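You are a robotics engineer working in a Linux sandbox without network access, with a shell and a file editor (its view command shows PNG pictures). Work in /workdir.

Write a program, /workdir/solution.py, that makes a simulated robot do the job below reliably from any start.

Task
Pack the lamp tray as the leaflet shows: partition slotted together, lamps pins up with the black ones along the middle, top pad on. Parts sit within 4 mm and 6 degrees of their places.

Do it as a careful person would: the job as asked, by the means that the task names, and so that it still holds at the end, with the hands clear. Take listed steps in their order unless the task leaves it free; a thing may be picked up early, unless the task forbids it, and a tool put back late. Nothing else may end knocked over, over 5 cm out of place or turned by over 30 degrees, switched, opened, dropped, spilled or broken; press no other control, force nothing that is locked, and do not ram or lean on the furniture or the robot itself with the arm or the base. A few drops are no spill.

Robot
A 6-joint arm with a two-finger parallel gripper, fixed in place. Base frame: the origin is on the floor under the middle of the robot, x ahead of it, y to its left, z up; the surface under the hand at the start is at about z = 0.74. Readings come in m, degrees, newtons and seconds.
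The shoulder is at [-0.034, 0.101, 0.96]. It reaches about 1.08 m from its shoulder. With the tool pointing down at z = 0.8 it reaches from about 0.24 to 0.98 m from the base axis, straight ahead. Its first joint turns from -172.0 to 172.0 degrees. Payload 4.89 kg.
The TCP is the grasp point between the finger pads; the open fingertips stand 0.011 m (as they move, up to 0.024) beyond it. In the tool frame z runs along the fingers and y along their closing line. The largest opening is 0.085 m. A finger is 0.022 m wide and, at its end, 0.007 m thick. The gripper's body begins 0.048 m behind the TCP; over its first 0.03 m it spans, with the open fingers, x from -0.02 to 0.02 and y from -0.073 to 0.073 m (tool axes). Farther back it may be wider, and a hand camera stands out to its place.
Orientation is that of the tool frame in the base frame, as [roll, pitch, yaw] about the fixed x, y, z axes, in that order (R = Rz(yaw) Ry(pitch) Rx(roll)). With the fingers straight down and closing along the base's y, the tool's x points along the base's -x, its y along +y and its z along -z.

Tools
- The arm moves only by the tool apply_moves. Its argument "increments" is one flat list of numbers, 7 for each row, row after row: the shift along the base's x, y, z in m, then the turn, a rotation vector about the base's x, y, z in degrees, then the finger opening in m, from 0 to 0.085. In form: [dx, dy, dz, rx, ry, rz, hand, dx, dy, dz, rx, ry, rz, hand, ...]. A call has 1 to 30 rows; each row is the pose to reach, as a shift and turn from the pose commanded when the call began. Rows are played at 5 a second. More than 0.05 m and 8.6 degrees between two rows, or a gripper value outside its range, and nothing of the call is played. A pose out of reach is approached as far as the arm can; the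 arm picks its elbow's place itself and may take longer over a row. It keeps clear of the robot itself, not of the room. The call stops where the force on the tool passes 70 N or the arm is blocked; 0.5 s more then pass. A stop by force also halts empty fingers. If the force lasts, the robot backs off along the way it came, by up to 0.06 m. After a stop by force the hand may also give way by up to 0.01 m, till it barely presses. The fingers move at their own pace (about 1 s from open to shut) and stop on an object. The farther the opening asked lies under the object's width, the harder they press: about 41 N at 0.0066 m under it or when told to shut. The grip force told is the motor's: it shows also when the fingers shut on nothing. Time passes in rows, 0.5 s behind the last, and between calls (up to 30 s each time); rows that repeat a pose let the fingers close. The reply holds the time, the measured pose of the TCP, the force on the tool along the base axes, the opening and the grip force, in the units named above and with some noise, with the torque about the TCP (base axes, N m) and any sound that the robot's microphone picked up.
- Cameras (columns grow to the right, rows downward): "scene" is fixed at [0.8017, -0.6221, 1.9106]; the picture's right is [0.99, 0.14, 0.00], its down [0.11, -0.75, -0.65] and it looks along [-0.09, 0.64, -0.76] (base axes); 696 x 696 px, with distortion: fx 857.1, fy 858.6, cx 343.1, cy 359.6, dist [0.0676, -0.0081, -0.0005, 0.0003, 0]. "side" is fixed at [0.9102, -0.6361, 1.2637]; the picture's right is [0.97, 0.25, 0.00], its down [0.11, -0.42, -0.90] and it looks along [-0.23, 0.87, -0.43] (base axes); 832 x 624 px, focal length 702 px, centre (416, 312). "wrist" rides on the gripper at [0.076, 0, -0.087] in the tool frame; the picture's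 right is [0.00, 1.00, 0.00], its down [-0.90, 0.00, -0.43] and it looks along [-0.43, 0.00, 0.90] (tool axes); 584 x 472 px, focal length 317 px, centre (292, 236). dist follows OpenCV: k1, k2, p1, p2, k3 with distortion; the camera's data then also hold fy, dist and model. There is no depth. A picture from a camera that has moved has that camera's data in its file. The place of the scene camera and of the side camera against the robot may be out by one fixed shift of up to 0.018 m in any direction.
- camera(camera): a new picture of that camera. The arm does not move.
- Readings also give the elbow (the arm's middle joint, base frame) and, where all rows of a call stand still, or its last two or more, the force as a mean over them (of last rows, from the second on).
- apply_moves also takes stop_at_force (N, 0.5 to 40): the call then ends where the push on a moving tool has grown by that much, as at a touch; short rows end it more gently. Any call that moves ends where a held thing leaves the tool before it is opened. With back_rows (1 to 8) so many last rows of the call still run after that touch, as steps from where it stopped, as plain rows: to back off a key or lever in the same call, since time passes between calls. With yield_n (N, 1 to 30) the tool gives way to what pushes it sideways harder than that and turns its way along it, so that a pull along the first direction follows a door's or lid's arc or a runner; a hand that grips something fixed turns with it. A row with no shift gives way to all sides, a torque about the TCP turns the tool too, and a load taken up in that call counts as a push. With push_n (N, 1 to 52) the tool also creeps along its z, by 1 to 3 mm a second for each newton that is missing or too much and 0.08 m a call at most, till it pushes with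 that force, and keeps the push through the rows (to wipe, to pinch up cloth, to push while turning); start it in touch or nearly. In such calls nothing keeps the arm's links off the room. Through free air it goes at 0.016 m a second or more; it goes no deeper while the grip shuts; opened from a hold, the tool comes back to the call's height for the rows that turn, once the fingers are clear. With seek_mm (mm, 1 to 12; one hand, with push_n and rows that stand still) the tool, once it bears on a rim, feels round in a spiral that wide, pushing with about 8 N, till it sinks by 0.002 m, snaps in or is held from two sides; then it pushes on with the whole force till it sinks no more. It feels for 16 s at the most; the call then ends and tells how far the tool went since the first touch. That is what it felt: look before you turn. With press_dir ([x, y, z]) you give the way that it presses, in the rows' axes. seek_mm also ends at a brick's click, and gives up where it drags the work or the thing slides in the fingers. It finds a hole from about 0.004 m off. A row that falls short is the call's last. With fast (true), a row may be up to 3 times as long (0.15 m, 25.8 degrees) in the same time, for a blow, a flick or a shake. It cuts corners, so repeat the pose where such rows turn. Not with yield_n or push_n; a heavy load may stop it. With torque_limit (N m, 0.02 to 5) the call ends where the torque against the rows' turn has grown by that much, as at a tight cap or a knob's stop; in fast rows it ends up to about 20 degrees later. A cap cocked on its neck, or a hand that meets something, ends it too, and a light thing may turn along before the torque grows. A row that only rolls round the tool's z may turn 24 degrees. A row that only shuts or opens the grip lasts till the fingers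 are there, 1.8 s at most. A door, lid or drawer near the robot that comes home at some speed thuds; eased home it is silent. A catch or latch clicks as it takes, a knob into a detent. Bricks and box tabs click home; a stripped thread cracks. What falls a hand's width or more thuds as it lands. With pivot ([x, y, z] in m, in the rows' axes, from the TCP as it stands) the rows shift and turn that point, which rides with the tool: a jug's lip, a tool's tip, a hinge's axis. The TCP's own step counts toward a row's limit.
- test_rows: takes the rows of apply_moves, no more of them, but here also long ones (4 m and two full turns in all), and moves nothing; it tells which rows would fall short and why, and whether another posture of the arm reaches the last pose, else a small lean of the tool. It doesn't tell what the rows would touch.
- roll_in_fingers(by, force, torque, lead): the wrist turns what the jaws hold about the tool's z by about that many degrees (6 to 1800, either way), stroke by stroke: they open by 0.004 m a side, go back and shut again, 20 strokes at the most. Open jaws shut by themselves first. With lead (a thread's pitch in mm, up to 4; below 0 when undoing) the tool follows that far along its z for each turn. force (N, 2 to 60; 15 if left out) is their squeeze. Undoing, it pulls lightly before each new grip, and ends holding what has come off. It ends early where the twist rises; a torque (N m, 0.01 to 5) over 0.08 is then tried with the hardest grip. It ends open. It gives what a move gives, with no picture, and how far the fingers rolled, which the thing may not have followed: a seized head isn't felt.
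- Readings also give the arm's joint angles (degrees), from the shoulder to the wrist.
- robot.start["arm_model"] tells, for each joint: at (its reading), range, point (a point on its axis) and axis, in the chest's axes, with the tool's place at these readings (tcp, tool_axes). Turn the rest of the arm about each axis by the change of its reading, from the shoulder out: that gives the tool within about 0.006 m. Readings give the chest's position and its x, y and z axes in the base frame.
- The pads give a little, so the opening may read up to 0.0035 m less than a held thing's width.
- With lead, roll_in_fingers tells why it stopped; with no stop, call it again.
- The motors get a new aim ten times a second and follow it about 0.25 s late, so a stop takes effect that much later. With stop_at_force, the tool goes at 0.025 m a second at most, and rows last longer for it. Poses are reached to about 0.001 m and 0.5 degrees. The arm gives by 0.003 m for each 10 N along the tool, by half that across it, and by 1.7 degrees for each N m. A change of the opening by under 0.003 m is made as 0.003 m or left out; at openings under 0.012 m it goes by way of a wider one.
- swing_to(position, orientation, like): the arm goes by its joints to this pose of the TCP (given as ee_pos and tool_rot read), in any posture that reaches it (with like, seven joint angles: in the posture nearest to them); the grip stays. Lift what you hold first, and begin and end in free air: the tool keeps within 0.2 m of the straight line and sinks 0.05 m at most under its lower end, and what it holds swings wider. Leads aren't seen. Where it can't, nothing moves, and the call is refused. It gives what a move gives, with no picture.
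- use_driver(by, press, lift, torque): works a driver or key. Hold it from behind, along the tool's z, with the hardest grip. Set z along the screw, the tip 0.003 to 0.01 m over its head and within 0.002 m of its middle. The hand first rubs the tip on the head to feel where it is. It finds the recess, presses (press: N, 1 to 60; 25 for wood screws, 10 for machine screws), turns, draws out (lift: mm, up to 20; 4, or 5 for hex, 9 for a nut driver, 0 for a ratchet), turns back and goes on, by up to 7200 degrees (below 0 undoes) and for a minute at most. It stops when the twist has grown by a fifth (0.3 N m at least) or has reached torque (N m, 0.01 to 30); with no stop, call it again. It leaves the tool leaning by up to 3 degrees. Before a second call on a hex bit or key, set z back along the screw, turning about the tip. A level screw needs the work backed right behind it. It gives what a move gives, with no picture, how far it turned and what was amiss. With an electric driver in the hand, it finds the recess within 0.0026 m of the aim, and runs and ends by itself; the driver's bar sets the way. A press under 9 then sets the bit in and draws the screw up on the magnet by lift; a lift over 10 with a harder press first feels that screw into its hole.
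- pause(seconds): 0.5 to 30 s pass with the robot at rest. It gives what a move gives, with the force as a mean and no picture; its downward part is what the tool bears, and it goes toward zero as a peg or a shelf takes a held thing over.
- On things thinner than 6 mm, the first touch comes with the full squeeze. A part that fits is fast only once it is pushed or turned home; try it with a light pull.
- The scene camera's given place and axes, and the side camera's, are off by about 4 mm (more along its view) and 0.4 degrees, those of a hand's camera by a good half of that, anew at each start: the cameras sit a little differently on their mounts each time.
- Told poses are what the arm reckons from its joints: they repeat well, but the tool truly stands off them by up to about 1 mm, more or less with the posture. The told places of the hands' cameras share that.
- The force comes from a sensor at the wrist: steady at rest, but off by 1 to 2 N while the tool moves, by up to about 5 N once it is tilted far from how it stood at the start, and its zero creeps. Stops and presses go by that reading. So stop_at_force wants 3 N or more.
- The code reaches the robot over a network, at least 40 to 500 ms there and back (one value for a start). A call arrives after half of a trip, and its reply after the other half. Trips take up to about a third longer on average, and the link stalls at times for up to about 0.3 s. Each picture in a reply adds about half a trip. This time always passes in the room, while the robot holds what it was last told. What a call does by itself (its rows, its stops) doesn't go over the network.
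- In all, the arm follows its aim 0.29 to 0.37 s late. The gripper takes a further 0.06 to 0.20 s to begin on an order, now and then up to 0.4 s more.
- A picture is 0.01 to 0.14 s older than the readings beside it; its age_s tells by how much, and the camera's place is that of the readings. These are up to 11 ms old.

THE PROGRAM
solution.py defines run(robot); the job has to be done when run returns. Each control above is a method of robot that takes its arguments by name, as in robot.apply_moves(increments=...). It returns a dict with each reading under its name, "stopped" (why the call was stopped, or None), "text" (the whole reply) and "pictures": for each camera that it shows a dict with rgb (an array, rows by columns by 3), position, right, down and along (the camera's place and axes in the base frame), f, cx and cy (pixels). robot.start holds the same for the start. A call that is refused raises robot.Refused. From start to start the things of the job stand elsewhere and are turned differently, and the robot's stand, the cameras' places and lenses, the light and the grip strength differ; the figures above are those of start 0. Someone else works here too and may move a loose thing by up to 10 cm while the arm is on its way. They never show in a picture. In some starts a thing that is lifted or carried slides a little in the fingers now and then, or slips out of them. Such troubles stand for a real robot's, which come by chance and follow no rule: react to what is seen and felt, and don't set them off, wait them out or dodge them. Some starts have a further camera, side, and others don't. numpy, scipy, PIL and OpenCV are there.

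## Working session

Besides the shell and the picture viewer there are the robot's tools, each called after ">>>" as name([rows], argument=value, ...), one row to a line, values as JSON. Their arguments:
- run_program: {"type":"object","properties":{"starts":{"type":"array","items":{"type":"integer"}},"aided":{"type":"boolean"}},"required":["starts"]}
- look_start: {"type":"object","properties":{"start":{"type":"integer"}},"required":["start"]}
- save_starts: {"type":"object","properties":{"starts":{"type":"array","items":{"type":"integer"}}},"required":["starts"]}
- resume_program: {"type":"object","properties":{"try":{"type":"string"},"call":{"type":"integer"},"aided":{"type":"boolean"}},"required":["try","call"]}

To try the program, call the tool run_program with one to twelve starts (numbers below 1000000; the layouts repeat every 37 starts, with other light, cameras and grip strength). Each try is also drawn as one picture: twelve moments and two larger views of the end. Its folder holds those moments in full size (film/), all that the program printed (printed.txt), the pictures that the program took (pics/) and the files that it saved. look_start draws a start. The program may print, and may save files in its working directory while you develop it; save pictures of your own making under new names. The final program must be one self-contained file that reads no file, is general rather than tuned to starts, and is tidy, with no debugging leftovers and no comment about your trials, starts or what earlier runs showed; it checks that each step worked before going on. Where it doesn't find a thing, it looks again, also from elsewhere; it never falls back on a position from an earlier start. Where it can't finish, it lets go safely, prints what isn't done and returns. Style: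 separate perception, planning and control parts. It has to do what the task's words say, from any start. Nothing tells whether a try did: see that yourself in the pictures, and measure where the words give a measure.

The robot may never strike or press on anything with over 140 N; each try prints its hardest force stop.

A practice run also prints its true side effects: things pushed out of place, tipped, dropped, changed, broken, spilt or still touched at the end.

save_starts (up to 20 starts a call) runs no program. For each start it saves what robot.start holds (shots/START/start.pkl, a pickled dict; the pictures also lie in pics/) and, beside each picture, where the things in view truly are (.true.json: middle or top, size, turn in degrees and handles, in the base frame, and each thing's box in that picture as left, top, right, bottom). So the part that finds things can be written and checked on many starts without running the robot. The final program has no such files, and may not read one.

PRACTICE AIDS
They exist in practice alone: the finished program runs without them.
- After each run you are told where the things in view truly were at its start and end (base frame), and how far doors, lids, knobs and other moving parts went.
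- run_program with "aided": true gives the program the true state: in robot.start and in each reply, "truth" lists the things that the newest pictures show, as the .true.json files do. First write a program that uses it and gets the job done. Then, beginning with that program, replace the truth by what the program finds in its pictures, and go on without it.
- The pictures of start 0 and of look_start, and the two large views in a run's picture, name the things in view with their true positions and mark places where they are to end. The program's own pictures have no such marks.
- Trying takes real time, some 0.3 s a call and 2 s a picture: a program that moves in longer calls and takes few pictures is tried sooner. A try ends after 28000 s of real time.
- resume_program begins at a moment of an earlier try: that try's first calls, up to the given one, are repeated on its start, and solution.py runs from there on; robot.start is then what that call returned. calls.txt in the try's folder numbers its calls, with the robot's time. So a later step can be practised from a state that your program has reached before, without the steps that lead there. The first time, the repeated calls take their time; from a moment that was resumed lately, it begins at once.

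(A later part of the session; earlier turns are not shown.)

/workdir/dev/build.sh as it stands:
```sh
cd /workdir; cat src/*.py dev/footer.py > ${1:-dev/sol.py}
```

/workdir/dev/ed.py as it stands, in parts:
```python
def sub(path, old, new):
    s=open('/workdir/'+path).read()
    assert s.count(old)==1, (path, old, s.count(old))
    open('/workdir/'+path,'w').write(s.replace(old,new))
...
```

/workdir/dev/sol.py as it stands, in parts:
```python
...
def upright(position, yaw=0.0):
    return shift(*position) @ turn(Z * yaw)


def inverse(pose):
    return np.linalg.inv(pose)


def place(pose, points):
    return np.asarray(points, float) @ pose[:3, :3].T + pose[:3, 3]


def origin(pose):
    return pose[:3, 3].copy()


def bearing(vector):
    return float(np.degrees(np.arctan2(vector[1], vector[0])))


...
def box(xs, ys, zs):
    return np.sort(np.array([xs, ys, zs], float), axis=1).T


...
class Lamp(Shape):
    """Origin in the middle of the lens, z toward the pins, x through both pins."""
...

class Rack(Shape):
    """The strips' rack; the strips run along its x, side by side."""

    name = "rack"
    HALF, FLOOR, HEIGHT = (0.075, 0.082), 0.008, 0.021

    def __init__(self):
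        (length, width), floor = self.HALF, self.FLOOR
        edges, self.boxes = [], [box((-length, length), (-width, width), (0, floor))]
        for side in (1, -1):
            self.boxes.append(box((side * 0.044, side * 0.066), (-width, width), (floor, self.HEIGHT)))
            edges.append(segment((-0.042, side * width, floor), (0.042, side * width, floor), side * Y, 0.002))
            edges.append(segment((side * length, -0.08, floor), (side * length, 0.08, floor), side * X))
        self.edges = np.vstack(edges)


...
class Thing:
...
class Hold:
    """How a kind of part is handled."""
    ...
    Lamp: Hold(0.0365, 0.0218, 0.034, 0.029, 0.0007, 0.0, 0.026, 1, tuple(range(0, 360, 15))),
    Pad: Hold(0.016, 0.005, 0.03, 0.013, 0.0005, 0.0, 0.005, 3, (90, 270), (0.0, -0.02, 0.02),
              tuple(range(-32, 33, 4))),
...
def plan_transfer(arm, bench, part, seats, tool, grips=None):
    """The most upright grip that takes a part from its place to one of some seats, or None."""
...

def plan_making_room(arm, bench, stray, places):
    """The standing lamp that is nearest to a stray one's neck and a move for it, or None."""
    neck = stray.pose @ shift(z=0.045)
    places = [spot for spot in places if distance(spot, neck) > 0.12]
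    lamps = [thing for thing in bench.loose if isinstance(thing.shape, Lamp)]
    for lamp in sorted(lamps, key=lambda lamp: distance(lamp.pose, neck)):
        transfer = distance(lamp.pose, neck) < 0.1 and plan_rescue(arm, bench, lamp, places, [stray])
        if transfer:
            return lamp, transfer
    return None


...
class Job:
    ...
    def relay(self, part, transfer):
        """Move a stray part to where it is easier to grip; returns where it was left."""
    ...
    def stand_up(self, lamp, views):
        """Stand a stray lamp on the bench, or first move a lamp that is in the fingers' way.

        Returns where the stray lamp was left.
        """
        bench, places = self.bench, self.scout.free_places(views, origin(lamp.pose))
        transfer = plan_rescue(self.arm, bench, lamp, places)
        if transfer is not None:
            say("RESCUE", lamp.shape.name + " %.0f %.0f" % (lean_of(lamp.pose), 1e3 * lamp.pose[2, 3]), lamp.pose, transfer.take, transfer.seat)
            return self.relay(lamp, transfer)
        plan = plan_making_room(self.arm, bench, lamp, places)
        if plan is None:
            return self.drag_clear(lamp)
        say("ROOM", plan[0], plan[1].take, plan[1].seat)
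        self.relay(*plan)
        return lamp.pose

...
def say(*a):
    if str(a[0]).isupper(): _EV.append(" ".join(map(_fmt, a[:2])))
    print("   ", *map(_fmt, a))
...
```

View /workdir/v/a.png

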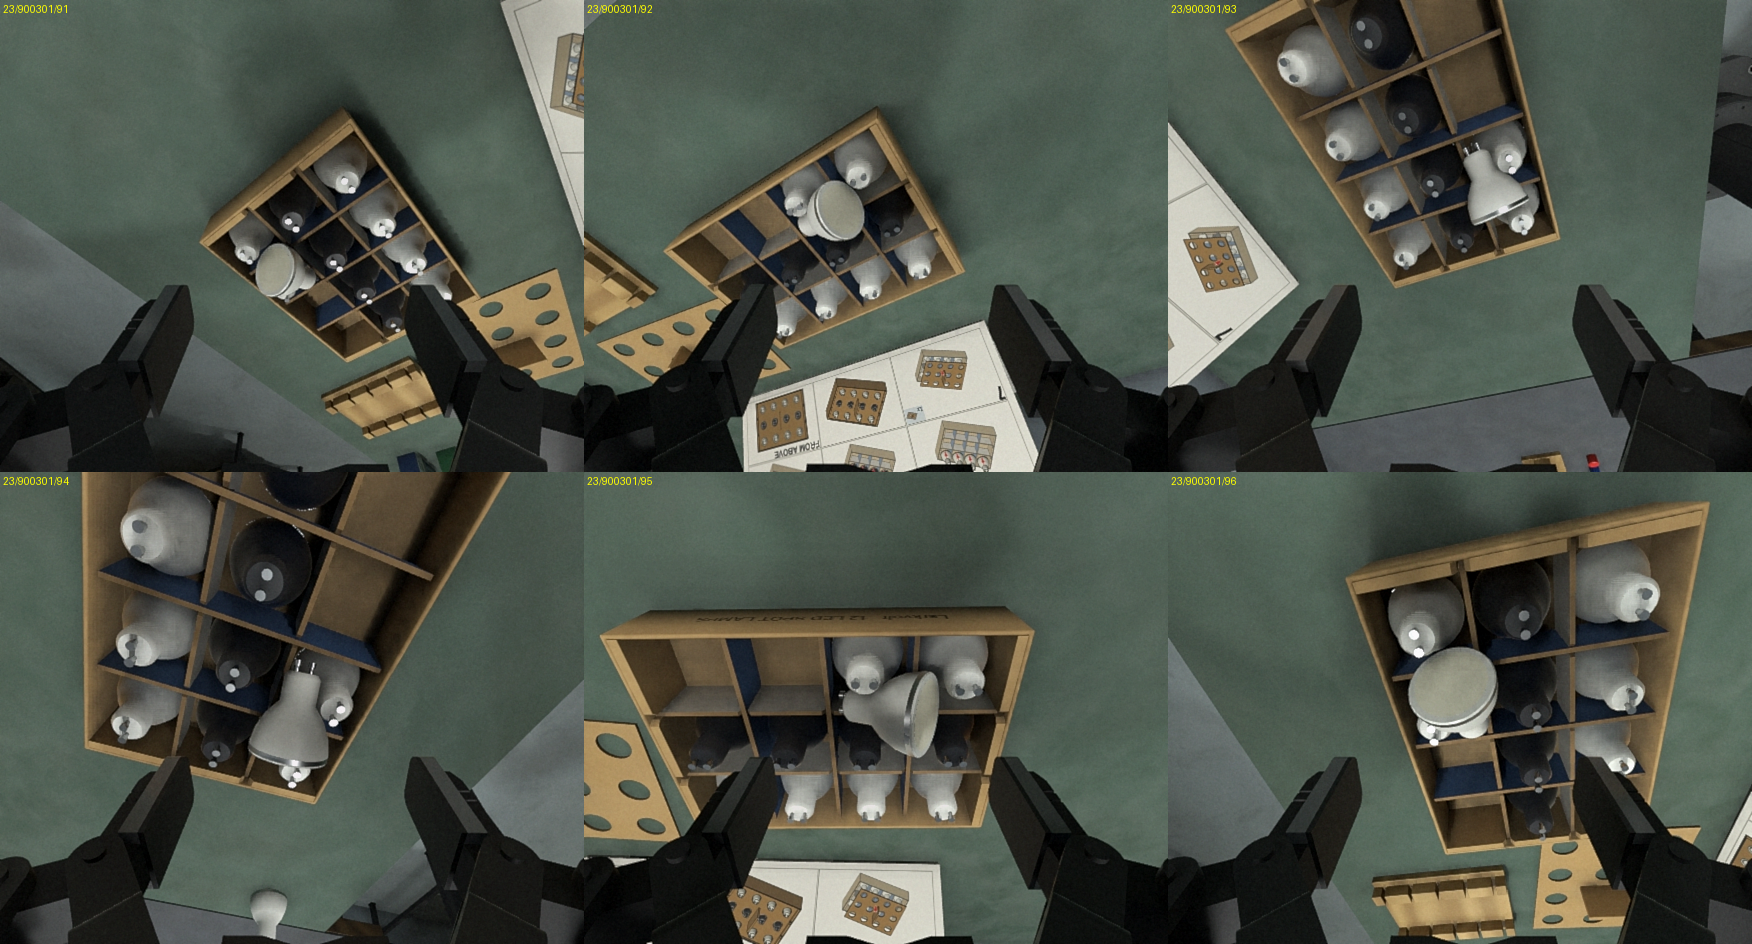

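```bash
cd /workdir && cp -r src dev/src_v4 && cat dev/ed.py && cd dev && cat > /tmp/e1.py <<'EOF'
from ed import *
sub(A, '''class Rack(Shape):''', '''class Rim(Shape):
    """A lamp as it is taken by its rim: origin a radius under the rim's middle, y across the lamp."""

    name = "lamp"
    boxes = (box((-0.025, 0.055), (-0.025, 0.025), (-0.03, 0.06)),)


class Rack(Shape):''')
sub(C, '''    Pad: Hold(''', '''    Rim: Hold(0.019, 0.049, 0.06, 0.06, 0.001, 0.0, 0.0, 1, (0, 180), shut=0.045),
    Pad: Hold(''')
sub(C, '''def plan_making_room(''', '''def plan_lift_by_rim(arm, bench, lamp, places, tool):
    """A move that takes a stray lamp by its rim into the open: (part, transfer) or None."""
    heading = bearing(lamp.pose[:3, 2])
    rim = Thing(Rim(), upright(place(lamp.pose, 0.004 * Z) - Lamp.RADIUS * Z, heading))
    seats = [inverse(bench.tray.pose) @ upright(origin(spot), heading) for spot in places[:4]]
    transfer = plan_transfer(arm, bench, rim, seats, tool) if seats else None
    return transfer and (rim, transfer)


def plan_making_room(''')
sub(J, '''        plan = plan_making_room(self.arm, bench, lamp, places)
''', '''        plan = plan_lift_by_rim(self.arm, bench, lamp, places, self.hand.tool)
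        if plan is not None:
            say("RIM", plan[0], plan[1].take, plan[1].seat)
            return self.relay(*plan)
        plan = plan_making_room(self.arm, bench, lamp, places)
''')
sub(J, '''"""Stand a stray lamp on the bench, or first move a lamp that is in the fingers' way.
''', '''"""Stand a stray lamp on the bench, or first give the fingers room at its neck.
''')
EOF
cp /tmp/e1.py e1.py && python3 e1.py && cat tools.py | head -70
```

```text
def sub(path, old, new):
    s=open('/workdir/'+path).read()
    assert s.count(old)==1, (path, old, s.count(old))
    open('/workdir/'+path,'w').write(s.replace(old,new))
def between(path, a, b, new):
    s=open('/workdir/'+path).read()
    assert s.count(a)==1 and s.count(b)>=1, (a,b)
    i=s.index(a);j=s.index(b,i)
    open('/workdir/'+path,'w').write(s[:i]+new+s[j:])
A,B,C,D,J='src/a_parts.py','src/b_perception.py','src/c_planning.py','src/d_control.py','src/e_job.py'
import subprocess;subprocess.run(['bash','/workdir/dev/build.sh'])
import pickle,json,time,re,glob
from sol import *
from mont import mont
np.set_printoptions(precision=4,suppress=True,linewidth=200)
def start(i):
    s=pickle.load(open(f'/workdir/shots/{i}/start.pkl','rb'));t=json.load(open(f'/workdir/shots/{i}/pics/000_scene.true.json'))['things']
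    return s,t
def canvas(v,k=1): return cv2.resize(np.clip(v.rgb,0,255).astype(np.uint8),None,fx=k,fy=k,interpolation=cv2.INTER_CUBIC)
def dots(im,v,P,col=(255,0,0),k=1):
    for u in v.project(P):
        if abs(u).max()<2000: cv2.circle(im,tuple(np.round(((u+.5)*k-.5)*16).astype(int).tolist()),8,col,-1,cv2.LINE_AA,4)
def draw(im,v,shape,pose,col=(255,0,0),k=1):
    dots(im,v,place(pose,shape.outline(place(inverse(pose),v.eye))[:,:3]),col,k)
SHAPES={s.name:s for s in (TRAY,PAD,RACK,LEAFLET,LONG_STRIP,SHORT_STRIP,*LAMPS.values())}
from sol import _fmt as fmt
class Log:
    def __init__(s,n,k="*"):
        s.dir=glob.glob(f'/workdir/runs/{n:03d}_start{k}')[0];s.L=pickle.load(open(s.dir+'/log.pkl','rb'))
    def __len__(s): return len(s.L)
    def view(s,i,mount=None):
        e=s.L[i];pic=dict(e['meta'],rgb=cv2.imdecode(e['png'],1))
        if e['camera']!='wrist': return View(pic,told_camera_pose(pic))
        tool=told_camera_pose(pic)@inverse(NOMINAL_MOUNT);tool[:3,3]=e['reading']['ee_pos']
        return View(pic,tool@(e['mount'] if mount is None else mount),tool,float(np.clip(e['reading']['width'],0,.085)))
    def things(s,i): return [Thing(SHAPES[n],p) for n,p in s.L[i]['things'] or []]
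    def cargo(s,i):
        c=s.L[i]['cargo'];return c and Thing(SHAPES[c[0]],c[1])
    def show(s,idx,out='v/a.png',cols=3,scale=1,overlay=False):
        ims=[]
        for i in idx:
            v=s.view(i);im=canvas(v)
            if overlay:
                for t in s.things(i):
                    if len(t.shape.edges) or isinstance(t.shape,Lamp): draw(im,v,t.shape,t.pose)
                c=s.cargo(i)
                if c and v.tool is not None: draw(im,v,c.shape,v.tool@c.pose,(0,255,255))
            ims.append(im)
        mont(ims,'/workdir/'+out,cols,scale,labels=list(idx))
```

```bash
cd /workdir && sed -i 's/Rim: Hold(0.019,/Rim: Hold(0.016,/' src/c_planning.py && bash dev/build.sh solution.py && python3 -c "import ast;ast.parse(open('solution.py').read())"
```

```text
(no output)
```

>>> run_program(starts=[900301,900304,900305,900306,900307,900308], aided=true)

```text
start 900301: the program ran to its end; ended at 1542 s after 683 calls; force stops 0; side effects: none; picture: runs/024_start900301/film.png
truly, at the start (base frame, m): lamp tray middle [0.816, 0.164, 0.764], turned -43.0 degrees; long partition strip middle [0.975, -0.106, 0.766], turned -43.0 degrees; long partition strip middle [0.998, -0.081, 0.766], turned -43.0 degrees; short partition strip middle [0.906, -0.181, 0.766], turned -43.0 degrees; short partition strip middle [0.929, -0.156, 0.766], turned -43.0 degrees; short partition strip middle [0.952, -0.131, 0.766], turned -43.0 degrees; white spot lamp middle [0.551, 0.411, 0.769], turned -86.0 degrees; white spot lamp middle [0.459, 0.325, 0.769], turned -101.0 degrees; white spot lamp middle [0.638, 0.24, 0.769], turned -144.0 degrees; white spot lamp middle [0.774, 0.379, 0.769], turned -51.0 degrees; black spot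 lamp middle [0.545, 0.173, 0.769], turned -10.0 degrees; black spot lamp middle [0.828, 0.526, 0.769], turned 50.0 degrees; black spot lamp middle [0.641, 0.08, 0.769], turned -14.0 degrees; black spot lamp middle [0.765, 0.467, 0.769], turned 133.0 degrees; white spot lamp middle [0.496, 0.245, 0.769], turned 139.0 degrees; white spot lamp middle [0.648, 0.495, 0.769], turned 61.0 degrees
truly, at the end (base frame, m): lamp tray middle [0.814, 0.164, 0.764], turned -44.0 degrees; long partition strip middle [0.796, 0.143, 0.762], turned -44.0 degrees; long partition strip middle [0.834, 0.184, 0.762], turned -44.0 degrees; short partition strip middle [0.856, 0.124, 0.762], turned 47.0 degrees; short partition strip middle [0.773, 0.203, 0.762], turned 47.0 degrees; short partition strip middle [0.815, 0.163, 0.762], turned 47.0 degrees; white spot lamp middle [0.754, 0.142, 0.773], turned -44.0 degrees; white spot lamp middle [0.837, 0.062, 0.773], turned 137.0 degrees; white spot lamp middle [0.834, 0.225, 0.773], turned 137.0 degrees; white spot lamp middle [0.875, 0.185, 0.773], turned -44.0 degrees; black spot lamp middle [0.797, 0.183, 0.773], turned -43.0 degrees; black spot lamp middle [0.876, 0.104, 0.773], turned 136.0 degrees; black spot lamp middle [0.752, 0.222, 0.773], turned 136.0 degrees; black spot lamp middle [0.834, 0.143, 0.773], turned 135.0 degrees; white spot lamp middle [0.713, 0.18, 0.773], turned 136.0 degrees; white spot lamp middle [0.796, 0.102, 0.773], turned 138.0 degrees
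                                                                                                                                                                                                                                                                                                                                                                                                                                                                                                                                                                                                                                                                                                                                                                                                                                                                                                                                                                                                                                                                                                                                                                                                                                                                                                                                                                                                                                                                                                                                                                                                                                                                                                                                                                                                                                                                                                                                                                       
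SUMMARY packed 18 events ['INJECT white lamp', 'SLIPPED white lamp 100 143', 'RESCUE white lamp 109 768', 'AGAIN white lamp', 'NOPICK black lamp', 'AGAIN black lamp', 'INJECT black lamp', 'SLIPPED black lamp 114 121', 'RESCUE black lamp 0 746', 'AGAIN black lamp', 'SLIPPED black lamp 19 138', 'AGAIN black lamp', 'INJECT black lamp', 'SLIPPED black lamp 239 222', 'AGAIN black lamp', 'INJECT white lamp', 'SLIPPED white lamp 325 141', 'RESCUE white lamp 53 797', 'AGAIN white lamp', 'DOUBT white lamp', 'INJECT top pad', 'SLIPPED top pad 226 131', 'REGRIP top pad']
cpu 177.579198275 calls 683 pics 161

start 900304: the program ran to its end; ended at 2397 s after 995 calls; force stops 0; side effects: none; picture: runs/024_start900304/film.png
truly, at the start (base frame, m): lamp tray middle [0.662, 0.238, 0.764], turned -48.0 degrees; long partition strip middle [0.809, -0.015, 0.766], turned -46.0 degrees; long partition strip middle [0.834, 0.009, 0.766], turned -46.0 degrees; short partition strip middle [0.736, -0.085, 0.766], turned -46.0 degrees; short partition strip middle [0.76, -0.062, 0.766], turned -46.0 degrees; short partition strip middle [0.785, -0.038, 0.766], turned -46.0 degrees; white spot lamp middle [0.622, 0.036, 0.769], turned 99.0 degrees; white spot lamp middle [0.294, 0.37, 0.769], turned -75.0 degrees; white spot lamp middle [0.485, 0.208, 0.769], turned 85.0 degrees; white spot lamp middle [0.636, 0.461, 0.769], turned 46.0 degrees; black spot lamp middle [0.506, 0.112, 0.769], turned -130.0 degrees; black spot lamp middle [0.363, 0.425, 0.769], turned 10.0 degrees; black spot lamp middle [0.703, 0.402, 0.769], turned -132.0 degrees; black spot lamp middle [0.574, 0.673, 0.769], turned -165.0 degrees; white spot lamp middle [0.45, 0.331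, 0.769], turned 136.0 degrees; white spot lamp middle [0.462, 0.476, 0.769], turned -171.0 degrees
truly, at the end (base frame, m): lamp tray middle [0.662, 0.24, 0.764], turned -48.0 degrees; long partition strip middle [0.64, 0.222, 0.762], turned -48.0 degrees; long partition strip middle [0.683, 0.259, 0.762], turned -48.0 degrees; short partition strip middle [0.7, 0.198, 0.762], turned 40.0 degrees; short partition strip middle [0.624, 0.283, 0.762], turned 41.0 degrees; short partition strip middle [0.662, 0.24, 0.762], turned 41.0 degrees; white spot lamp middle [0.646, 0.342, 0.773], turned 131.0 degrees; white spot lamp middle [0.677, 0.138, 0.773], turned -48.0 degrees; white spot lamp middle [0.685, 0.299, 0.773], turned 132.0 degrees; white spot lamp middle [0.762, 0.214, 0.773], turned -47.0 degrees; black spot lamp middle [0.604, 0.304, 0.773], turned -48.0 degrees; black spot lamp middle [0.68, 0.217, 0.773], turned -48.0 degrees; black spot lamp middle [0.641, 0.263, 0.773], turned 132.0 degrees; black spot lamp middle [0.718, 0.177, 0.773], turned -48.0 degrees; white spot lamp middle [0.562, 0.266, 0.773], turned 131.0 degrees; white spot lamp middle [0.638, 0.182, 0.773], turned 131.0 degrees
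                                                                                                                                                                                                                                                                                                                                                                                                                                                                                                                                                                                                                                                                                                                                                                                                                                                                                                                                                                                                                                                                                                                                                                                                                                                                                                                                                                                                                                                                                                                                                                                                                                                                                                                                                                         
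SUMMARY packed 18 events ['INJECT white lamp', 'SLIPPED white lamp 136 147', 'RESCUE white lamp 0 781', 'AGAIN white lamp', 'REGRIP white lamp', 'INJECT black lamp', 'SLIPPED black lamp 94 142', 'RIM lamp[711.6 400.0 741.7 | 0.0 0.0 44.9]', 'RESCUE black lamp 109 766', 'AGAIN black lamp', 'INJECT black lamp', 'SLIPPED black lamp 375 178', 'DRAG black lamp', 'AGAIN black lamp', 'SEARCH black lamp', 'DRAG black lamp', 'DRAG black lamp', 'DRAG black lamp', 'RESCUE black lamp 100 800', 'AGAIN black lamp', 'INJECT white lamp', 'SLIPPED white lamp 252 141', 'RIM lamp[598.2 260.2 779.8 | 0.0 0.0 -54.0]', 'RESCUE white lamp 109 767', 'AGAIN white lamp', 'DOUBT white lamp', 'DOUBT white lamp', 'INJECT top pad', 'SLIPPED top pad 156 179', 'REGRIP top pad']
cpu 427.063838433 calls 995 pics 284

start 900305: the program ran to its end; ended at 1909 s after 847 calls; force stops 0; side effects: lt lamp1 on the floor; picture: runs/024_start900305/film.png
truly, at the start (base frame, m): lamp tray middle [0.813, 0.092, 0.764], turned -45.0 degrees; long partition strip middle [0.916, -0.17, 0.766], turned -42.0 degrees; long partition strip middle [0.939, -0.145, 0.766], turned -42.0 degrees; short partition strip middle [0.848, -0.245, 0.766], turned -42.0 degrees; short partition strip middle [0.871, -0.22, 0.766], turned -42.0 degrees; short partition strip middle [0.893, -0.195, 0.766], turned -42.0 degrees; white spot lamp middle [0.625, 0.077, 0.769], turned -144.0 degrees; white spot lamp middle [0.426, 0.209, 0.769], turned -64.0 degrees; white spot lamp middle [0.629, 0.274, 0.769], turned 28.0 degrees; white spot lamp middle [0.766, 0.292, 0.769], turned -29.0 degrees; black spot lamp middle [0.482, 0.152, 0.769], turned -63.0 degrees; black spot lamp middle [0.513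, 0.264, 0.769], turned -145.0 degrees; black spot lamp middle [0.862, 0.262, 0.769], turned -114.0 degrees; black spot lamp middle [0.765, 0.409, 0.769], turned 137.0 degrees; white spot lamp middle [0.681, -0.008, 0.769], turned 49.0 degrees; white spot lamp middle [0.565, 0.357, 0.769], turned 7.0 degrees
truly, at the end (base frame, m): lamp tray middle [0.813, 0.092, 0.764], turned -45.0 degrees; long partition strip middle [0.793, 0.072, 0.762], turned -45.0 degrees; long partition strip middle [0.833, 0.113, 0.762], turned -45.0 degrees; short partition strip middle [0.854, 0.052, 0.762], turned 46.0 degrees; short partition strip middle [0.772, 0.132, 0.762], turned 46.0 degrees; short partition strip middle [0.813, 0.092, 0.762], turned 46.0 degrees; white spot lamp middle [0.873, 0.113, 0.773], turned 133.0 degrees; white spot lamp middle [0.68, -0.363, 0.029], turned -66.0 degrees; white spot lamp middle [0.712, 0.111, 0.773], turned -45.0 degrees; white spot lamp middle [0.913, 0.073, 0.773], turned -44.0 degrees; black spot lamp middle [0.832, 0.072, 0.773], turned -45.0 degrees; black spot lamp middle [0.873, 0.032, 0.773], turned 136.0 degrees; black spot lamp middle [0.752, 0.152, 0.773], turned -45.0 degrees; black spot lamp middle [0.792, 0.112, 0.773], turned 134.0 degrees; white spot lamp middle [0.791, 0.193, 0.773], turned 136.0 degrees; white spot lamp middle [0.798, 0.03, 0.773], turned -40.0 degrees
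                                                                                                                                                                                                                                                                                                                                                                                                                                                                                                                                                                                                                                                                                                                                                                                                                                                                                                                                                                                                                                                                                                                                                                                                                                                                                                                                                                                                                                                                                                                                                                                                                                                                                                                                                                                                                                                                                                                                                                                                                                                                                                                                                                                                                    
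SUMMARY packed 16 events ['INJECT white lamp', 'SLIPPED white lamp 96 236', 'AGAIN white lamp', 'INJECT black lamp', 'SLIPPED black lamp 152 198', 'AGAIN black lamp', 'INJECT white lamp', 'SLIPPED white lamp 146 113', 'AGAIN white lamp', 'INJECT white lamp', 'SLIPPED white lamp 363 143', 'AGAIN white lamp', 'SEARCH white lamp']
cpu 350.132602994 calls 847 pics 278

start 900306: the program ran to its end; ended at 1980 s after 868 calls; force stops 0; side effects: lt lamp8 on the floor; picture: runs/024_start900306/film.png
truly, at the start (base frame, m): lamp tray middle [0.665, 0.198, 0.764], turned -48.0 degrees; long partition strip middle [0.85, -0.065, 0.766], turned -42.0 degrees; long partition strip middle [0.873, -0.04, 0.766], turned -42.0 degrees; short partition strip middle [0.782, -0.141, 0.766], turned -42.0 degrees; short partition strip middle [0.804, -0.116, 0.766], turned -42.0 degrees; short partition strip middle [0.827, -0.091, 0.766], turned -42.0 degrees; white spot lamp middle [0.473, 0.174, 0.769], turned 12.0 degrees; white spot lamp middle [0.286, 0.364, 0.769], turned 167.0 degrees; white spot lamp middle [0.356, 0.308, 0.769], turned 98.0 degrees; white spot lamp middle [0.484, 0.307, 0.769], turned -9.0 degrees; black spot lamp middle [0.553, 0.079, 0.769], turned -172.0 degrees; black spot lamp middle [0.372, 0.433, 0.769], turned 28.0 degrees; black spot lamp middle [0.702, 0.415, 0.769], turned -65.0 degrees; black spot lamp middle [0.514, 0.465, 0.769], turned 42.0 degrees; white spot lamp middle [0.427, 0.245, 0.769], turned 158.0 degrees; white spot lamp middle [0.431, 0.495, 0.769], turned 90.0 degrees
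truly, at the end (base frame, m): lamp tray middle [0.665, 0.198, 0.764], turned -48.0 degrees; long partition strip middle [0.645, 0.178, 0.762], turned -48.0 degrees; long partition strip middle [0.687, 0.217, 0.762], turned -48.0 degrees; short partition strip middle [0.704, 0.155, 0.762], turned 42.0 degrees; short partition strip middle [0.628, 0.24, 0.762], turned 42.0 degrees; short partition strip middle [0.666, 0.197, 0.762], turned 42.0 degrees; white spot lamp middle [0.688, 0.257, 0.773], turned -47.0 degrees; white spot lamp middle [0.642, 0.138, 0.773], turned 129.0 degrees; white spot lamp middle [0.764, 0.171, 0.773], turned 131.0 degrees; white spot lamp middle [0.727, 0.215, 0.773], turned -48.0 degrees; black spot lamp middle [0.607, 0.261, 0.773], turned 132.0 degrees; black spot lamp middle [0.722, 0.134, 0.773], turned -47.0 degrees; black spot lamp middle [0.646, 0.218, 0.773], turned -49.0 degrees; black spot lamp middle [0.684, 0.176, 0.773], turned -49.0 degrees; white spot lamp middle [0.643, -0.265, 0.017], turned -18.0 degrees; white spot lamp middle [0.566, 0.223, 0.773], turned 132.0 degrees
                                                                                                                                                                                                                                                                                                                                                                                                                                                                                                                                                                                                                                                                                                                                                                                                                                                                                                                                                                                                                                                                                                                                                                                                                                                                                                           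                                                                                                                                                                                                                                                                                                                                                                                                                                                                                                                                                                                                                                                                                                                                                                                                                                     
SUMMARY packed 16 events ['INJECT white lamp', 'SLIPPED white lamp 102 100', 'RESCUE white lamp 109 767', 'AGAIN white lamp', 'INJECT white lamp', 'SLIPPED white lamp 127 271', 'AGAIN white lamp', 'INJECT black lamp', 'SLIPPED black lamp 300 102', 'RESCUE black lamp 1 744', 'AGAIN black lamp', 'INJECT white lamp', 'SLIPPED white lamp 245 197', 'AGAIN white lamp', 'SHORT 3', 'SEARCH white lamp']
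cpu 346.754821152 calls 868 pics 278

start 900307: the program ran to its end; ended at 1570 s after 625 calls; force stops 0; side effects: none; picture: runs/024_start900307/film.png
truly, at the start (base frame, m): lamp tray middle [0.772, 0.175, 0.764], turned -49.0 degrees; long partition strip middle [0.919, -0.072, 0.766], turned -42.0 degrees; long partition strip middle [0.942, -0.046, 0.766], turned -42.0 degrees; short partition strip middle [0.851, -0.148, 0.766], turned -42.0 degrees; short partition strip middle [0.874, -0.122, 0.766], turned -42.0 degrees; short partition strip middle [0.897, -0.097, 0.766], turned -42.0 degrees; white spot lamp middle [0.595, 0.112, 0.769], turned 62.0 degrees; white spot lamp middle [0.519, 0.206, 0.769], turned -141.0 degrees; white spot lamp middle [0.72, 0.029, 0.769], turned 44.0 degrees; white spot lamp middle [0.592, 0.255, 0.769], turned -8.0 degrees; black spot lamp middle [0.674, 0.336, 0.769], turned 0.0 degrees; black spot lamp middle [0.504, 0.309, 0.769], turned 114.0 degrees; black spot lamp middle [0.585, 0.391, 0.769], turned -100.0 degrees; black spot lamp middle [0.569, 0.495, 0.769], turned 132.0 degrees; white spot lamp middle [0.785, 0.397, 0.769], turned 95.0 degrees; white spot lamp middle [0.49, 0.427, 0.769], turned -18.0 degrees
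truly, at the end (base frame, m): lamp tray middle [0.772, 0.174, 0.764], turned -49.0 degrees; long partition strip middle [0.75, 0.155, 0.762], turned -49.0 degrees; long partition strip middle [0.793, 0.193, 0.762], turned -49.0 degrees; short partition strip middle [0.809, 0.131, 0.762], turned 42.0 degrees; short partition strip middle [0.734, 0.217, 0.762], turned 43.0 degrees; short partition strip middle [0.771, 0.174, 0.762], turned 42.0 degrees; white spot lamp middle [0.796, 0.233, 0.773], turned 130.0 degrees; white spot lamp middle [0.871, 0.146, 0.773], turned 131.0 degrees; white spot lamp middle [0.76, 0.279, 0.773], turned 132.0 degrees; white spot lamp middle [0.834, 0.189, 0.773], turned -49.0 degrees; black spot lamp middle [0.716, 0.239, 0.773], turned -50.0 degrees; black spot lamp middle [0.79, 0.152, 0.773], turned 130.0 degrees; black spot lamp middle [0.753, 0.196, 0.773], turned -50.0 degrees; black spot lamp middle [0.827, 0.109, 0.773], turned 131.0 degrees; white spot lamp middle [0.673, 0.201, 0.773], turned 132.0 degrees; white spot lamp middle [0.747, 0.115, 0.773], turned 131.0 degrees
                                                                                                                                                                                                                                                                                                                                                                                                                                                                                                                                                                                                                                                                                                                                                                                                                                                                                                                                                                                                                                                                                                                                                                                                                                                                                                              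                                                                                                                                                                                                                                                                                                                                                                                                                                                                                                                                                                                                                                                                                                                                                                                
SUMMARY packed 18 events ['INJECT white lamp', 'SLIPPED white lamp 90 242', 'AGAIN white lamp', 'INJECT black lamp', 'SLIPPED black lamp 112 98', 'AGAIN black lamp', 'INJECT black lamp', 'SLIPPED black lamp 292 207', 'RESCUE black lamp 39 785', 'AGAIN black lamp', 'INJECT white lamp', 'SLIPPED white lamp 279 167', 'RESCUE white lamp 111 768', 'AGAIN white lamp', 'DOUBT white lamp', 'INJECT top pad', 'SLIPPED top pad 222 147', 'REGRIP top pad']
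cpu 117.452280716 calls 625 pics 147

start 900308: the program ran to its end; ended at 2285 s after 928 calls; force stops 0; side effects: lt lamp9 on the floor; lt lamp9 broken; picture: runs/024_start900308/film.png
truly, at the start (base frame, m): lamp tray middle [0.645, 0.194, 0.764], turned 163.0 degrees; long partition strip middle [0.862, -0.016, 0.766], turned -32.0 degrees; long partition strip middle [0.88, 0.013, 0.766], turned -32.0 degrees; short partition strip middle [0.808, -0.103, 0.766], turned -32.0 degrees; short partition strip middle [0.826, -0.074, 0.766], turned -32.0 degrees; short partition strip middle [0.844, -0.045, 0.766], turned -32.0 degrees; white spot lamp middle [0.726, 0.412, 0.769], turned -7.0 degrees; white spot lamp middle [0.358, 0.343, 0.769], turned 132.0 degrees; white spot lamp middle [0.502, 0.332, 0.769], turned -137.0 degrees; white spot lamp middle [0.517, 0.455, 0.769], turned -82.0 degrees; black spot lamp middle [0.434, 0.261, 0.769], turned 57.0 degrees; black spot lamp middle [0.381, 0.457, 0.769], turned 21.0 degrees; black spot lamp middle [0.612, 0.437, 0.769], turned 124.0 degrees; black spot lamp middle [0.635, 0.548, 0.769], turned 5.0 degrees; white spot lamp middle [0.44, 0.38, 0.769], turned -105.0 degrees; white spot lamp middle [0.44, 0.523, 0.769], turned -155.0 degrees
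truly, at the end (base frame, m): lamp tray middle [0.645, 0.193, 0.764], turned 164.0 degrees; long partition strip middle [0.637, 0.165, 0.762], turned -16.0 degrees; long partition strip middle [0.653, 0.22, 0.762], turned -16.0 degrees; short partition strip middle [0.699, 0.177, 0.762], turned 74.0 degrees; short partition strip middle [0.59, 0.209, 0.762], turned 74.0 degrees; short partition strip middle [0.645, 0.193, 0.762], turned 74.0 degrees; white spot lamp middle [0.633, 0.255, 0.773], turned -15.0 degrees; white spot lamp middle [0.742, 0.223, 0.773], turned 164.0 degrees; white spot lamp middle [0.576, 0.27, 0.773], turned 163.0 degrees; white spot lamp middle [0.688, 0.239, 0.773], turned 163.0 degrees; black spot lamp middle [0.562, 0.217, 0.773], turned -17.0 degrees; black spot lamp middle [0.726, 0.169, 0.773], turned -15.0 degrees; black spot lamp middle [0.617, 0.201, 0.773], turned -16.0 degrees; black spot lamp middle [0.672, 0.184, 0.773], turned -15.0 degrees; white spot lamp middle [0.547, 0.163, 0.773], turned -17.0 degrees; white spot lamp middle [0.484, -0.083, 0.017], turned 17.0 degrees
                                                                                                                                                                                                                                                                                                                                                                                                                                                                                                                                                                                                                                                                                                                                                                                                                                                                                                                                                                                                                                                                                                                                                                                                                                                                                                              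                                                                                                                                                                                                                                                                                                                                                                                                                                                                                                                                                                                                                                                                                                                                                                                                                                                    
SUMMARY packed 16 events ['INJECT white lamp', 'SLIPPED white lamp 221 123', 'RESCUE white lamp 111 769', 'RESCUE white lamp 111 768', 'AGAIN white lamp', 'INJECT black lamp', 'SLIPPED black lamp 187 115', 'RESCUE black lamp 96 805', 'AGAIN black lamp', 'INJECT white lamp', 'SLIPPED white lamp 318 115', 'RESCUE white lamp 110 768', 'AGAIN white lamp', 'SEARCH white lamp']
cpu 377.47923319299997 calls 928 pics 290
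```

```bash
cd /workdir && bash dev/build.sh /tmp/check.py && cmp /tmp/check.py solution.py && echo same
```

```text
same
```

>>> run_program(starts=[100,101,102,103,104,105,106,107,108,109,110,111])

```text
start 100: the program ran to its end; ended at 1053 s after 449 calls; force stops 0; side effects: none; picture: runs/025_start100/film.png
truly, at the start (base frame, m): lamp tray middle [0.734, 0.065, 0.764], turned -38.0 degrees; long partition strip middle [0.915, -0.206, 0.766], turned -47.0 degrees; long partition strip middle [0.94, -0.183, 0.766], turned -47.0 degrees; short partition strip middle [0.84, -0.275, 0.766], turned -47.0 degrees; short partition strip middle [0.865, -0.252, 0.766], turned -47.0 degrees; short partition strip middle [0.89, -0.229, 0.766], turned -47.0 degrees; white spot lamp middle [0.497, 0.101, 0.769], turned 138.0 degrees; white spot lamp middle [0.361, 0.219, 0.769], turned 6.0 degrees; white spot lamp middle [0.822, 0.216, 0.769], turned -96.0 degrees; white spot lamp middle [0.47, 0.239, 0.769], turned -161.0 degrees; black spot lamp middle [0.419, 0.137, 0.769], turned -24.0 degrees; black spot lamp middle [0.62, 0.258, 0.769], turned -152.0 degrees; black spot lamp middle [0.54, 0.015, 0.769], turned -56.0 degrees; black spot lamp middle [0.679, 0.478, 0.769], turned 103.0 degrees; white spot lamp middle [0.637, -0.066, 0.769], turned 38.0 degrees; white spot lamp middle [0.574, 0.18, 0.769], turned -157.0 degrees
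truly, at the end (base frame, m): lamp tray middle [0.734, 0.065, 0.764], turned -37.0 degrees; long partition strip middle [0.716, 0.042, 0.762], turned -37.0 degrees; long partition strip middle [0.75, 0.088, 0.762], turned -37.0 degrees; short partition strip middle [0.779, 0.031, 0.762], turned 53.0 degrees; short partition strip middle [0.688, 0.1, 0.762], turned 53.0 degrees; short partition strip middle [0.733, 0.065, 0.762], turned 54.0 degrees; white spot lamp middle [0.631, 0.072, 0.773], turned 143.0 degrees; white spot lamp middle [0.767, -0.032, 0.773], turned -36.0 degrees; white spot lamp middle [0.745, 0.128, 0.773], turned -38.0 degrees; white spot lamp middle [0.676, 0.037, 0.773], turned 144.0 degrees; black spot lamp middle [0.71, 0.082, 0.773], turned -37.0 degrees; black spot lamp middle [0.665, 0.117, 0.773], turned 143.0 degrees; black spot lamp middle [0.756, 0.048, 0.773], turned -37.0 degrees; black spot lamp middle [0.801, 0.013, 0.773], turned 142.0 degrees; white spot lamp middle [0.699, 0.162, 0.773], turned -35.0 degrees; white spot lamp middle [0.79, 0.092, 0.773], turned 143.0 degrees
                                                                                                                                                                                                                                                                                                                                                                                                                                                                                                                                                                                                                                                                                                                                                                                                                                                                                                                                                                                                                                                                                                                                                                                                                                                                                                               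                                                                                                                                                                                                                                                                                                                                                                                                                                                                                                                                                                                                                                                                                                                                                                                                                                                                                                                                                                                                                                                                                                                                                                                                                    
SUMMARY packed 18 events []
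cpu 36.864580419 calls 449 pics 105

start 101: the program ran to its end; ended at 927 s after 449 calls; force stops 0; side effects: none; picture: runs/025_start101/film.png
truly, at the start (base frame, m): lamp tray middle [0.761, 0.063, 0.764], turned -46.0 degrees; long partition strip middle [0.9, -0.198, 0.766], turned -33.0 degrees; long partition strip middle [0.918, -0.17, 0.766], turned -33.0 degrees; short partition strip middle [0.845, -0.284, 0.766], turned -33.0 degrees; short partition strip middle [0.863, -0.255, 0.766], turned -33.0 degrees; short partition strip middle [0.881, -0.227, 0.766], turned -33.0 degrees; white spot lamp middle [0.495, 0.225, 0.769], turned 38.0 degrees; white spot lamp middle [0.378, 0.146, 0.769], turned -86.0 degrees; white spot lamp middle [0.496, 0.088, 0.769], turned -158.0 degrees; white spot lamp middle [0.568, 0.174, 0.769], turned -73.0 degrees; black spot lamp middle [0.623, -0.046, 0.769], turned -150.0 degrees; black spot lamp middle [0.696, 0.299, 0.769], turned -60.0 degrees; black spot lamp middle [0.719, 0.412, 0.769], turned 134.0 degrees; black spot lamp middle [0.634, 0.365, 0.769], turned 131.0 degrees; white spot lamp middle [0.447, 0.305, 0.769], turned 17.0 degrees; white spot lamp middle [0.616, 0.249, 0.769], turned -12.0 degrees
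truly, at the end (base frame, m): lamp tray middle [0.761, 0.063, 0.764], turned -46.0 degrees; long partition strip middle [0.741, 0.044, 0.762], turned -46.0 degrees; long partition strip middle [0.782, 0.083, 0.762], turned -46.0 degrees; short partition strip middle [0.8, 0.022, 0.762], turned 44.0 degrees; short partition strip middle [0.722, 0.104, 0.762], turned 44.0 degrees; short partition strip middle [0.761, 0.063, 0.762], turned 44.0 degrees; white spot lamp middle [0.862, 0.042, 0.773], turned -45.0 degrees; white spot lamp middle [0.779, -0.038, 0.773], turned -44.0 degrees; white spot lamp middle [0.821, 0.084, 0.773], turned 135.0 degrees; white spot lamp middle [0.743, 0.165, 0.773], turned -46.0 degrees; black spot lamp middle [0.702, 0.125, 0.773], turned 133.0 degrees; black spot lamp middle [0.741, 0.083, 0.773], turned -46.0 degrees; black spot lamp middle [0.82, 0.002, 0.773], turned 134.0 degrees; black spot lamp middle [0.781, 0.043, 0.773], turned 133.0 degrees; white spot lamp middle [0.739, 0.003, 0.773], turned -45.0 degrees; white spot lamp middle [0.781, 0.123, 0.773], turned -46.0 degrees
                                                                                                                                                                                                                                                                                                                                                                                                                                                                                                                                                                                                                                                                                                                                                                                                                                                                                                                                                                                                                                                                                                                                                                                                                                                                                                             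                                                                                                                                                                                                                                                                                                                                                                                                                                                                                                                                                                                                                                                                                                                                                                                                                                                                                                                                                                                                                                                                                                                                                                                                                      
SUMMARY packed 18 events []
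cpu 35.693293509 calls 449 pics 101

start 102: the program ran to its end; ended at 1000 s after 459 calls; force stops 0; side effects: none; picture: runs/025_start102/film.png
truly, at the start (base frame, m): lamp tray middle [0.796, 0.039, 0.764], turned -46.0 degrees; long partition strip middle [0.908, -0.213, 0.766], turned -46.0 degrees; long partition strip middle [0.932, -0.189, 0.766], turned -46.0 degrees; short partition strip middle [0.835, -0.284, 0.766], turned -46.0 degrees; short partition strip middle [0.859, -0.26, 0.766], turned -46.0 degrees; short partition strip middle [0.884, -0.237, 0.766], turned -46.0 degrees; white spot lamp middle [0.547, 0.021, 0.769], turned 0.0 degrees; white spot lamp middle [0.393, 0.098, 0.769], turned 120.0 degrees; white spot lamp middle [0.751, -0.18, 0.769], turned -167.0 degrees; white spot lamp middle [0.723, 0.238, 0.769], turned -113.0 degrees; black spot lamp middle [0.515, 0.108, 0.769], turned -160.0 degrees; black spot lamp middle [0.46, 0.23, 0.769], turned 5.0 degrees; black spot lamp middle [0.625, 0.119, 0.769], turned 43.0 degrees; black spot lamp middle [0.642, 0.453, 0.769], turned 78.0 degrees; white spot lamp middle [0.672, -0.049, 0.769], turned -72.0 degrees; white spot lamp middle [0.568, 0.26, 0.769], turned 173.0 degrees
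truly, at the end (base frame, m): lamp tray middle [0.796, 0.039, 0.764], turned -46.0 degrees; long partition strip middle [0.775, 0.018, 0.762], turned -46.0 degrees; long partition strip middle [0.816, 0.058, 0.762], turned -46.0 degrees; short partition strip middle [0.835, -0.003, 0.762], turned 44.0 degrees; short partition strip middle [0.756, 0.08, 0.762], turned 44.0 degrees; short partition strip middle [0.796, 0.039, 0.762], turned 44.0 degrees; white spot lamp middle [0.896, 0.017, 0.773], turned -43.0 degrees; white spot lamp middle [0.813, -0.062, 0.773], turned 134.0 degrees; white spot lamp middle [0.857, 0.058, 0.773], turned 135.0 degrees; white spot lamp middle [0.818, 0.098, 0.773], turned -46.0 degrees; black spot lamp middle [0.775, 0.059, 0.773], turned 134.0 degrees; black spot lamp middle [0.815, 0.018, 0.773], turned -45.0 degrees; black spot lamp middle [0.737, 0.1, 0.773], turned -45.0 degrees; black spot lamp middle [0.855, -0.023, 0.773], turned -46.0 degrees; white spot lamp middle [0.777, 0.14, 0.773], turned -46.0 degrees; white spot lamp middle [0.734, 0.02, 0.773], turned 134.0 degrees
                                                                                                                                                                                                                                                                                                                                                                                                                                                                                                                                                                                                                                                                                                                                                                                                                                                                                                                                                                                                                                                                                                                                                                                                                                                                                                             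                                                                                                                                                                                                                                                                                                                                                                                                                                                                                                                                                                                                                                                                                                                                                                                                                                                                                                                                                                                                                                                                                                                                                                                                    
SUMMARY packed 18 events ['DOUBT white lamp']
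cpu 35.606258754 calls 459 pics 108

start 103: the program ran to its end; ended at 882 s after 425 calls; force stops 0; side effects: none; picture: runs/025_start103/film.png
truly, at the start (base frame, m): lamp tray middle [0.825, 0.231, 0.764], turned -45.0 degrees; long partition strip middle [0.938, -0.034, 0.766], turned -41.0 degrees; long partition strip middle [0.96, -0.008, 0.766], turned -41.0 degrees; short partition strip middle [0.871, -0.111, 0.766], turned -41.0 degrees; short partition strip middle [0.893, -0.085, 0.766], turned -41.0 degrees; short partition strip middle [0.915, -0.06, 0.766], turned -41.0 degrees; white spot lamp middle [0.715, 0.114, 0.769], turned 81.0 degrees; white spot lamp middle [0.439, 0.35, 0.769], turned -180.0 degrees; white spot lamp middle [0.653, 0.312, 0.769], turned -45.0 degrees; white spot lamp middle [0.622, 0.425, 0.769], turned -82.0 degrees; black spot lamp middle [0.555, 0.225, 0.769], turned 92.0 degrees; black spot lamp middle [0.504, 0.425, 0.769], turned 10.0 degrees; black spot lamp middle [0.621, 0.16, 0.769], turned 137.0 degrees; black spot lamp middle [0.776, 0.599, 0.769], turned -123.0 degrees; white spot lamp middle [0.567, 0.348, 0.769], turned 155.0 degrees; white spot lamp middle [0.566, 0.49, 0.769], turned -166.0 degrees
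truly, at the end (base frame, m): lamp tray middle [0.824, 0.23, 0.764], turned -45.0 degrees; long partition strip middle [0.804, 0.21, 0.762], turned -45.0 degrees; long partition strip middle [0.844, 0.251, 0.762], turned -45.0 degrees; short partition strip middle [0.865, 0.19, 0.762], turned 45.0 degrees; short partition strip middle [0.783, 0.271, 0.762], turned 45.0 degrees; short partition strip middle [0.824, 0.23, 0.762], turned 46.0 degrees; white spot lamp middle [0.803, 0.33, 0.773], turned 135.0 degrees; white spot lamp middle [0.845, 0.129, 0.773], turned 136.0 degrees; white spot lamp middle [0.924, 0.211, 0.773], turned -45.0 degrees; white spot lamp middle [0.885, 0.25, 0.773], turned -45.0 degrees; black spot lamp middle [0.803, 0.249, 0.773], turned 134.0 degrees; black spot lamp middle [0.843, 0.21, 0.773], turned -44.0 degrees; black spot lamp middle [0.762, 0.29, 0.773], turned 135.0 degrees; black spot lamp middle [0.885, 0.169, 0.773], turned -44.0 degrees; white spot lamp middle [0.723, 0.25, 0.773], turned 134.0 degrees; white spot lamp middle [0.804, 0.169, 0.773], turned 136.0 degrees
                                                                                                                                                                                                                                                                                                                                                                                                                                                                                                                                                                                                                                                                                                                                                                                                                                                                                                                                                                                                                                                                                                                                                                                                                                                                                                                    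                                                                                                                                                                                                                                                                                                                                                                                                                                                                                                                                                                                                                                                                                                                                                                                                                                                                                                                                                                                                                                                                                                                                                                                                          
SUMMARY packed 18 events []
cpu 35.675171184999996 calls 425 pics 95

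start 104: the program ran to its end; ended at 1017 s after 451 calls; force stops 0; side effects: none; picture: runs/025_start104/film.png
truly, at the start (base frame, m): lamp tray middle [0.785, 0.194, 0.764], turned 137.0 degrees; long partition strip middle [0.859, -0.166, 0.766], turned -48.0 degrees; long partition strip middle [0.884, -0.143, 0.766], turned -48.0 degrees; short partition strip middle [0.784, -0.235, 0.766], turned -48.0 degrees; short partition strip middle [0.809, -0.212, 0.766], turned -48.0 degrees; short partition strip middle [0.834, -0.189, 0.766], turned -48.0 degrees; white spot lamp middle [0.693, -0.062, 0.769], turned 117.0 degrees; white spot lamp middle [0.452, 0.266, 0.769], turned -94.0 degrees; white spot lamp middle [0.379, 0.195, 0.769], turned 76.0 degrees; white spot lamp middle [0.557, 0.325, 0.769], turned -52.0 degrees; black spot lamp middle [0.575, 0.02, 0.769], turned 36.0 degrees; black spot lamp middle [0.47, 0.11, 0.769], turned -180.0 degrees; black spot lamp middle [0.577, 0.211, 0.769], turned -40.0 degrees; black spot lamp middle [0.652, 0.471, 0.769], turned 94.0 degrees; white spot lamp middle [0.645, 0.106, 0.769], turned 133.0 degrees; white spot lamp middle [0.439, 0.402, 0.769], turned 142.0 degrees
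truly, at the end (base frame, m): lamp tray middle [0.785, 0.194, 0.764], turned 138.0 degrees; long partition strip middle [0.766, 0.173, 0.762], turned -42.0 degrees; long partition strip middle [0.804, 0.215, 0.762], turned -42.0 degrees; short partition strip middle [0.828, 0.156, 0.762], turned 48.0 degrees; short partition strip middle [0.743, 0.231, 0.762], turned 48.0 degrees; short partition strip middle [0.785, 0.193, 0.762], turned 48.0 degrees; white spot lamp middle [0.81, 0.095, 0.773], turned 138.0 degrees; white spot lamp middle [0.761, 0.293, 0.773], turned -43.0 degrees; white spot lamp middle [0.768, 0.132, 0.773], turned 138.0 degrees; white spot lamp middle [0.802, 0.255, 0.773], turned -43.0 degrees; black spot lamp middle [0.764, 0.213, 0.773], turned 137.0 degrees; black spot lamp middle [0.847, 0.137, 0.773], turned 138.0 degrees; black spot lamp middle [0.721, 0.252, 0.773], turned -43.0 degrees; black spot lamp middle [0.806, 0.174, 0.773], turned 139.0 degrees; white spot lamp middle [0.683, 0.21, 0.773], turned 137.0 degrees; white spot lamp middle [0.725, 0.171, 0.773], turned 137.0 degrees
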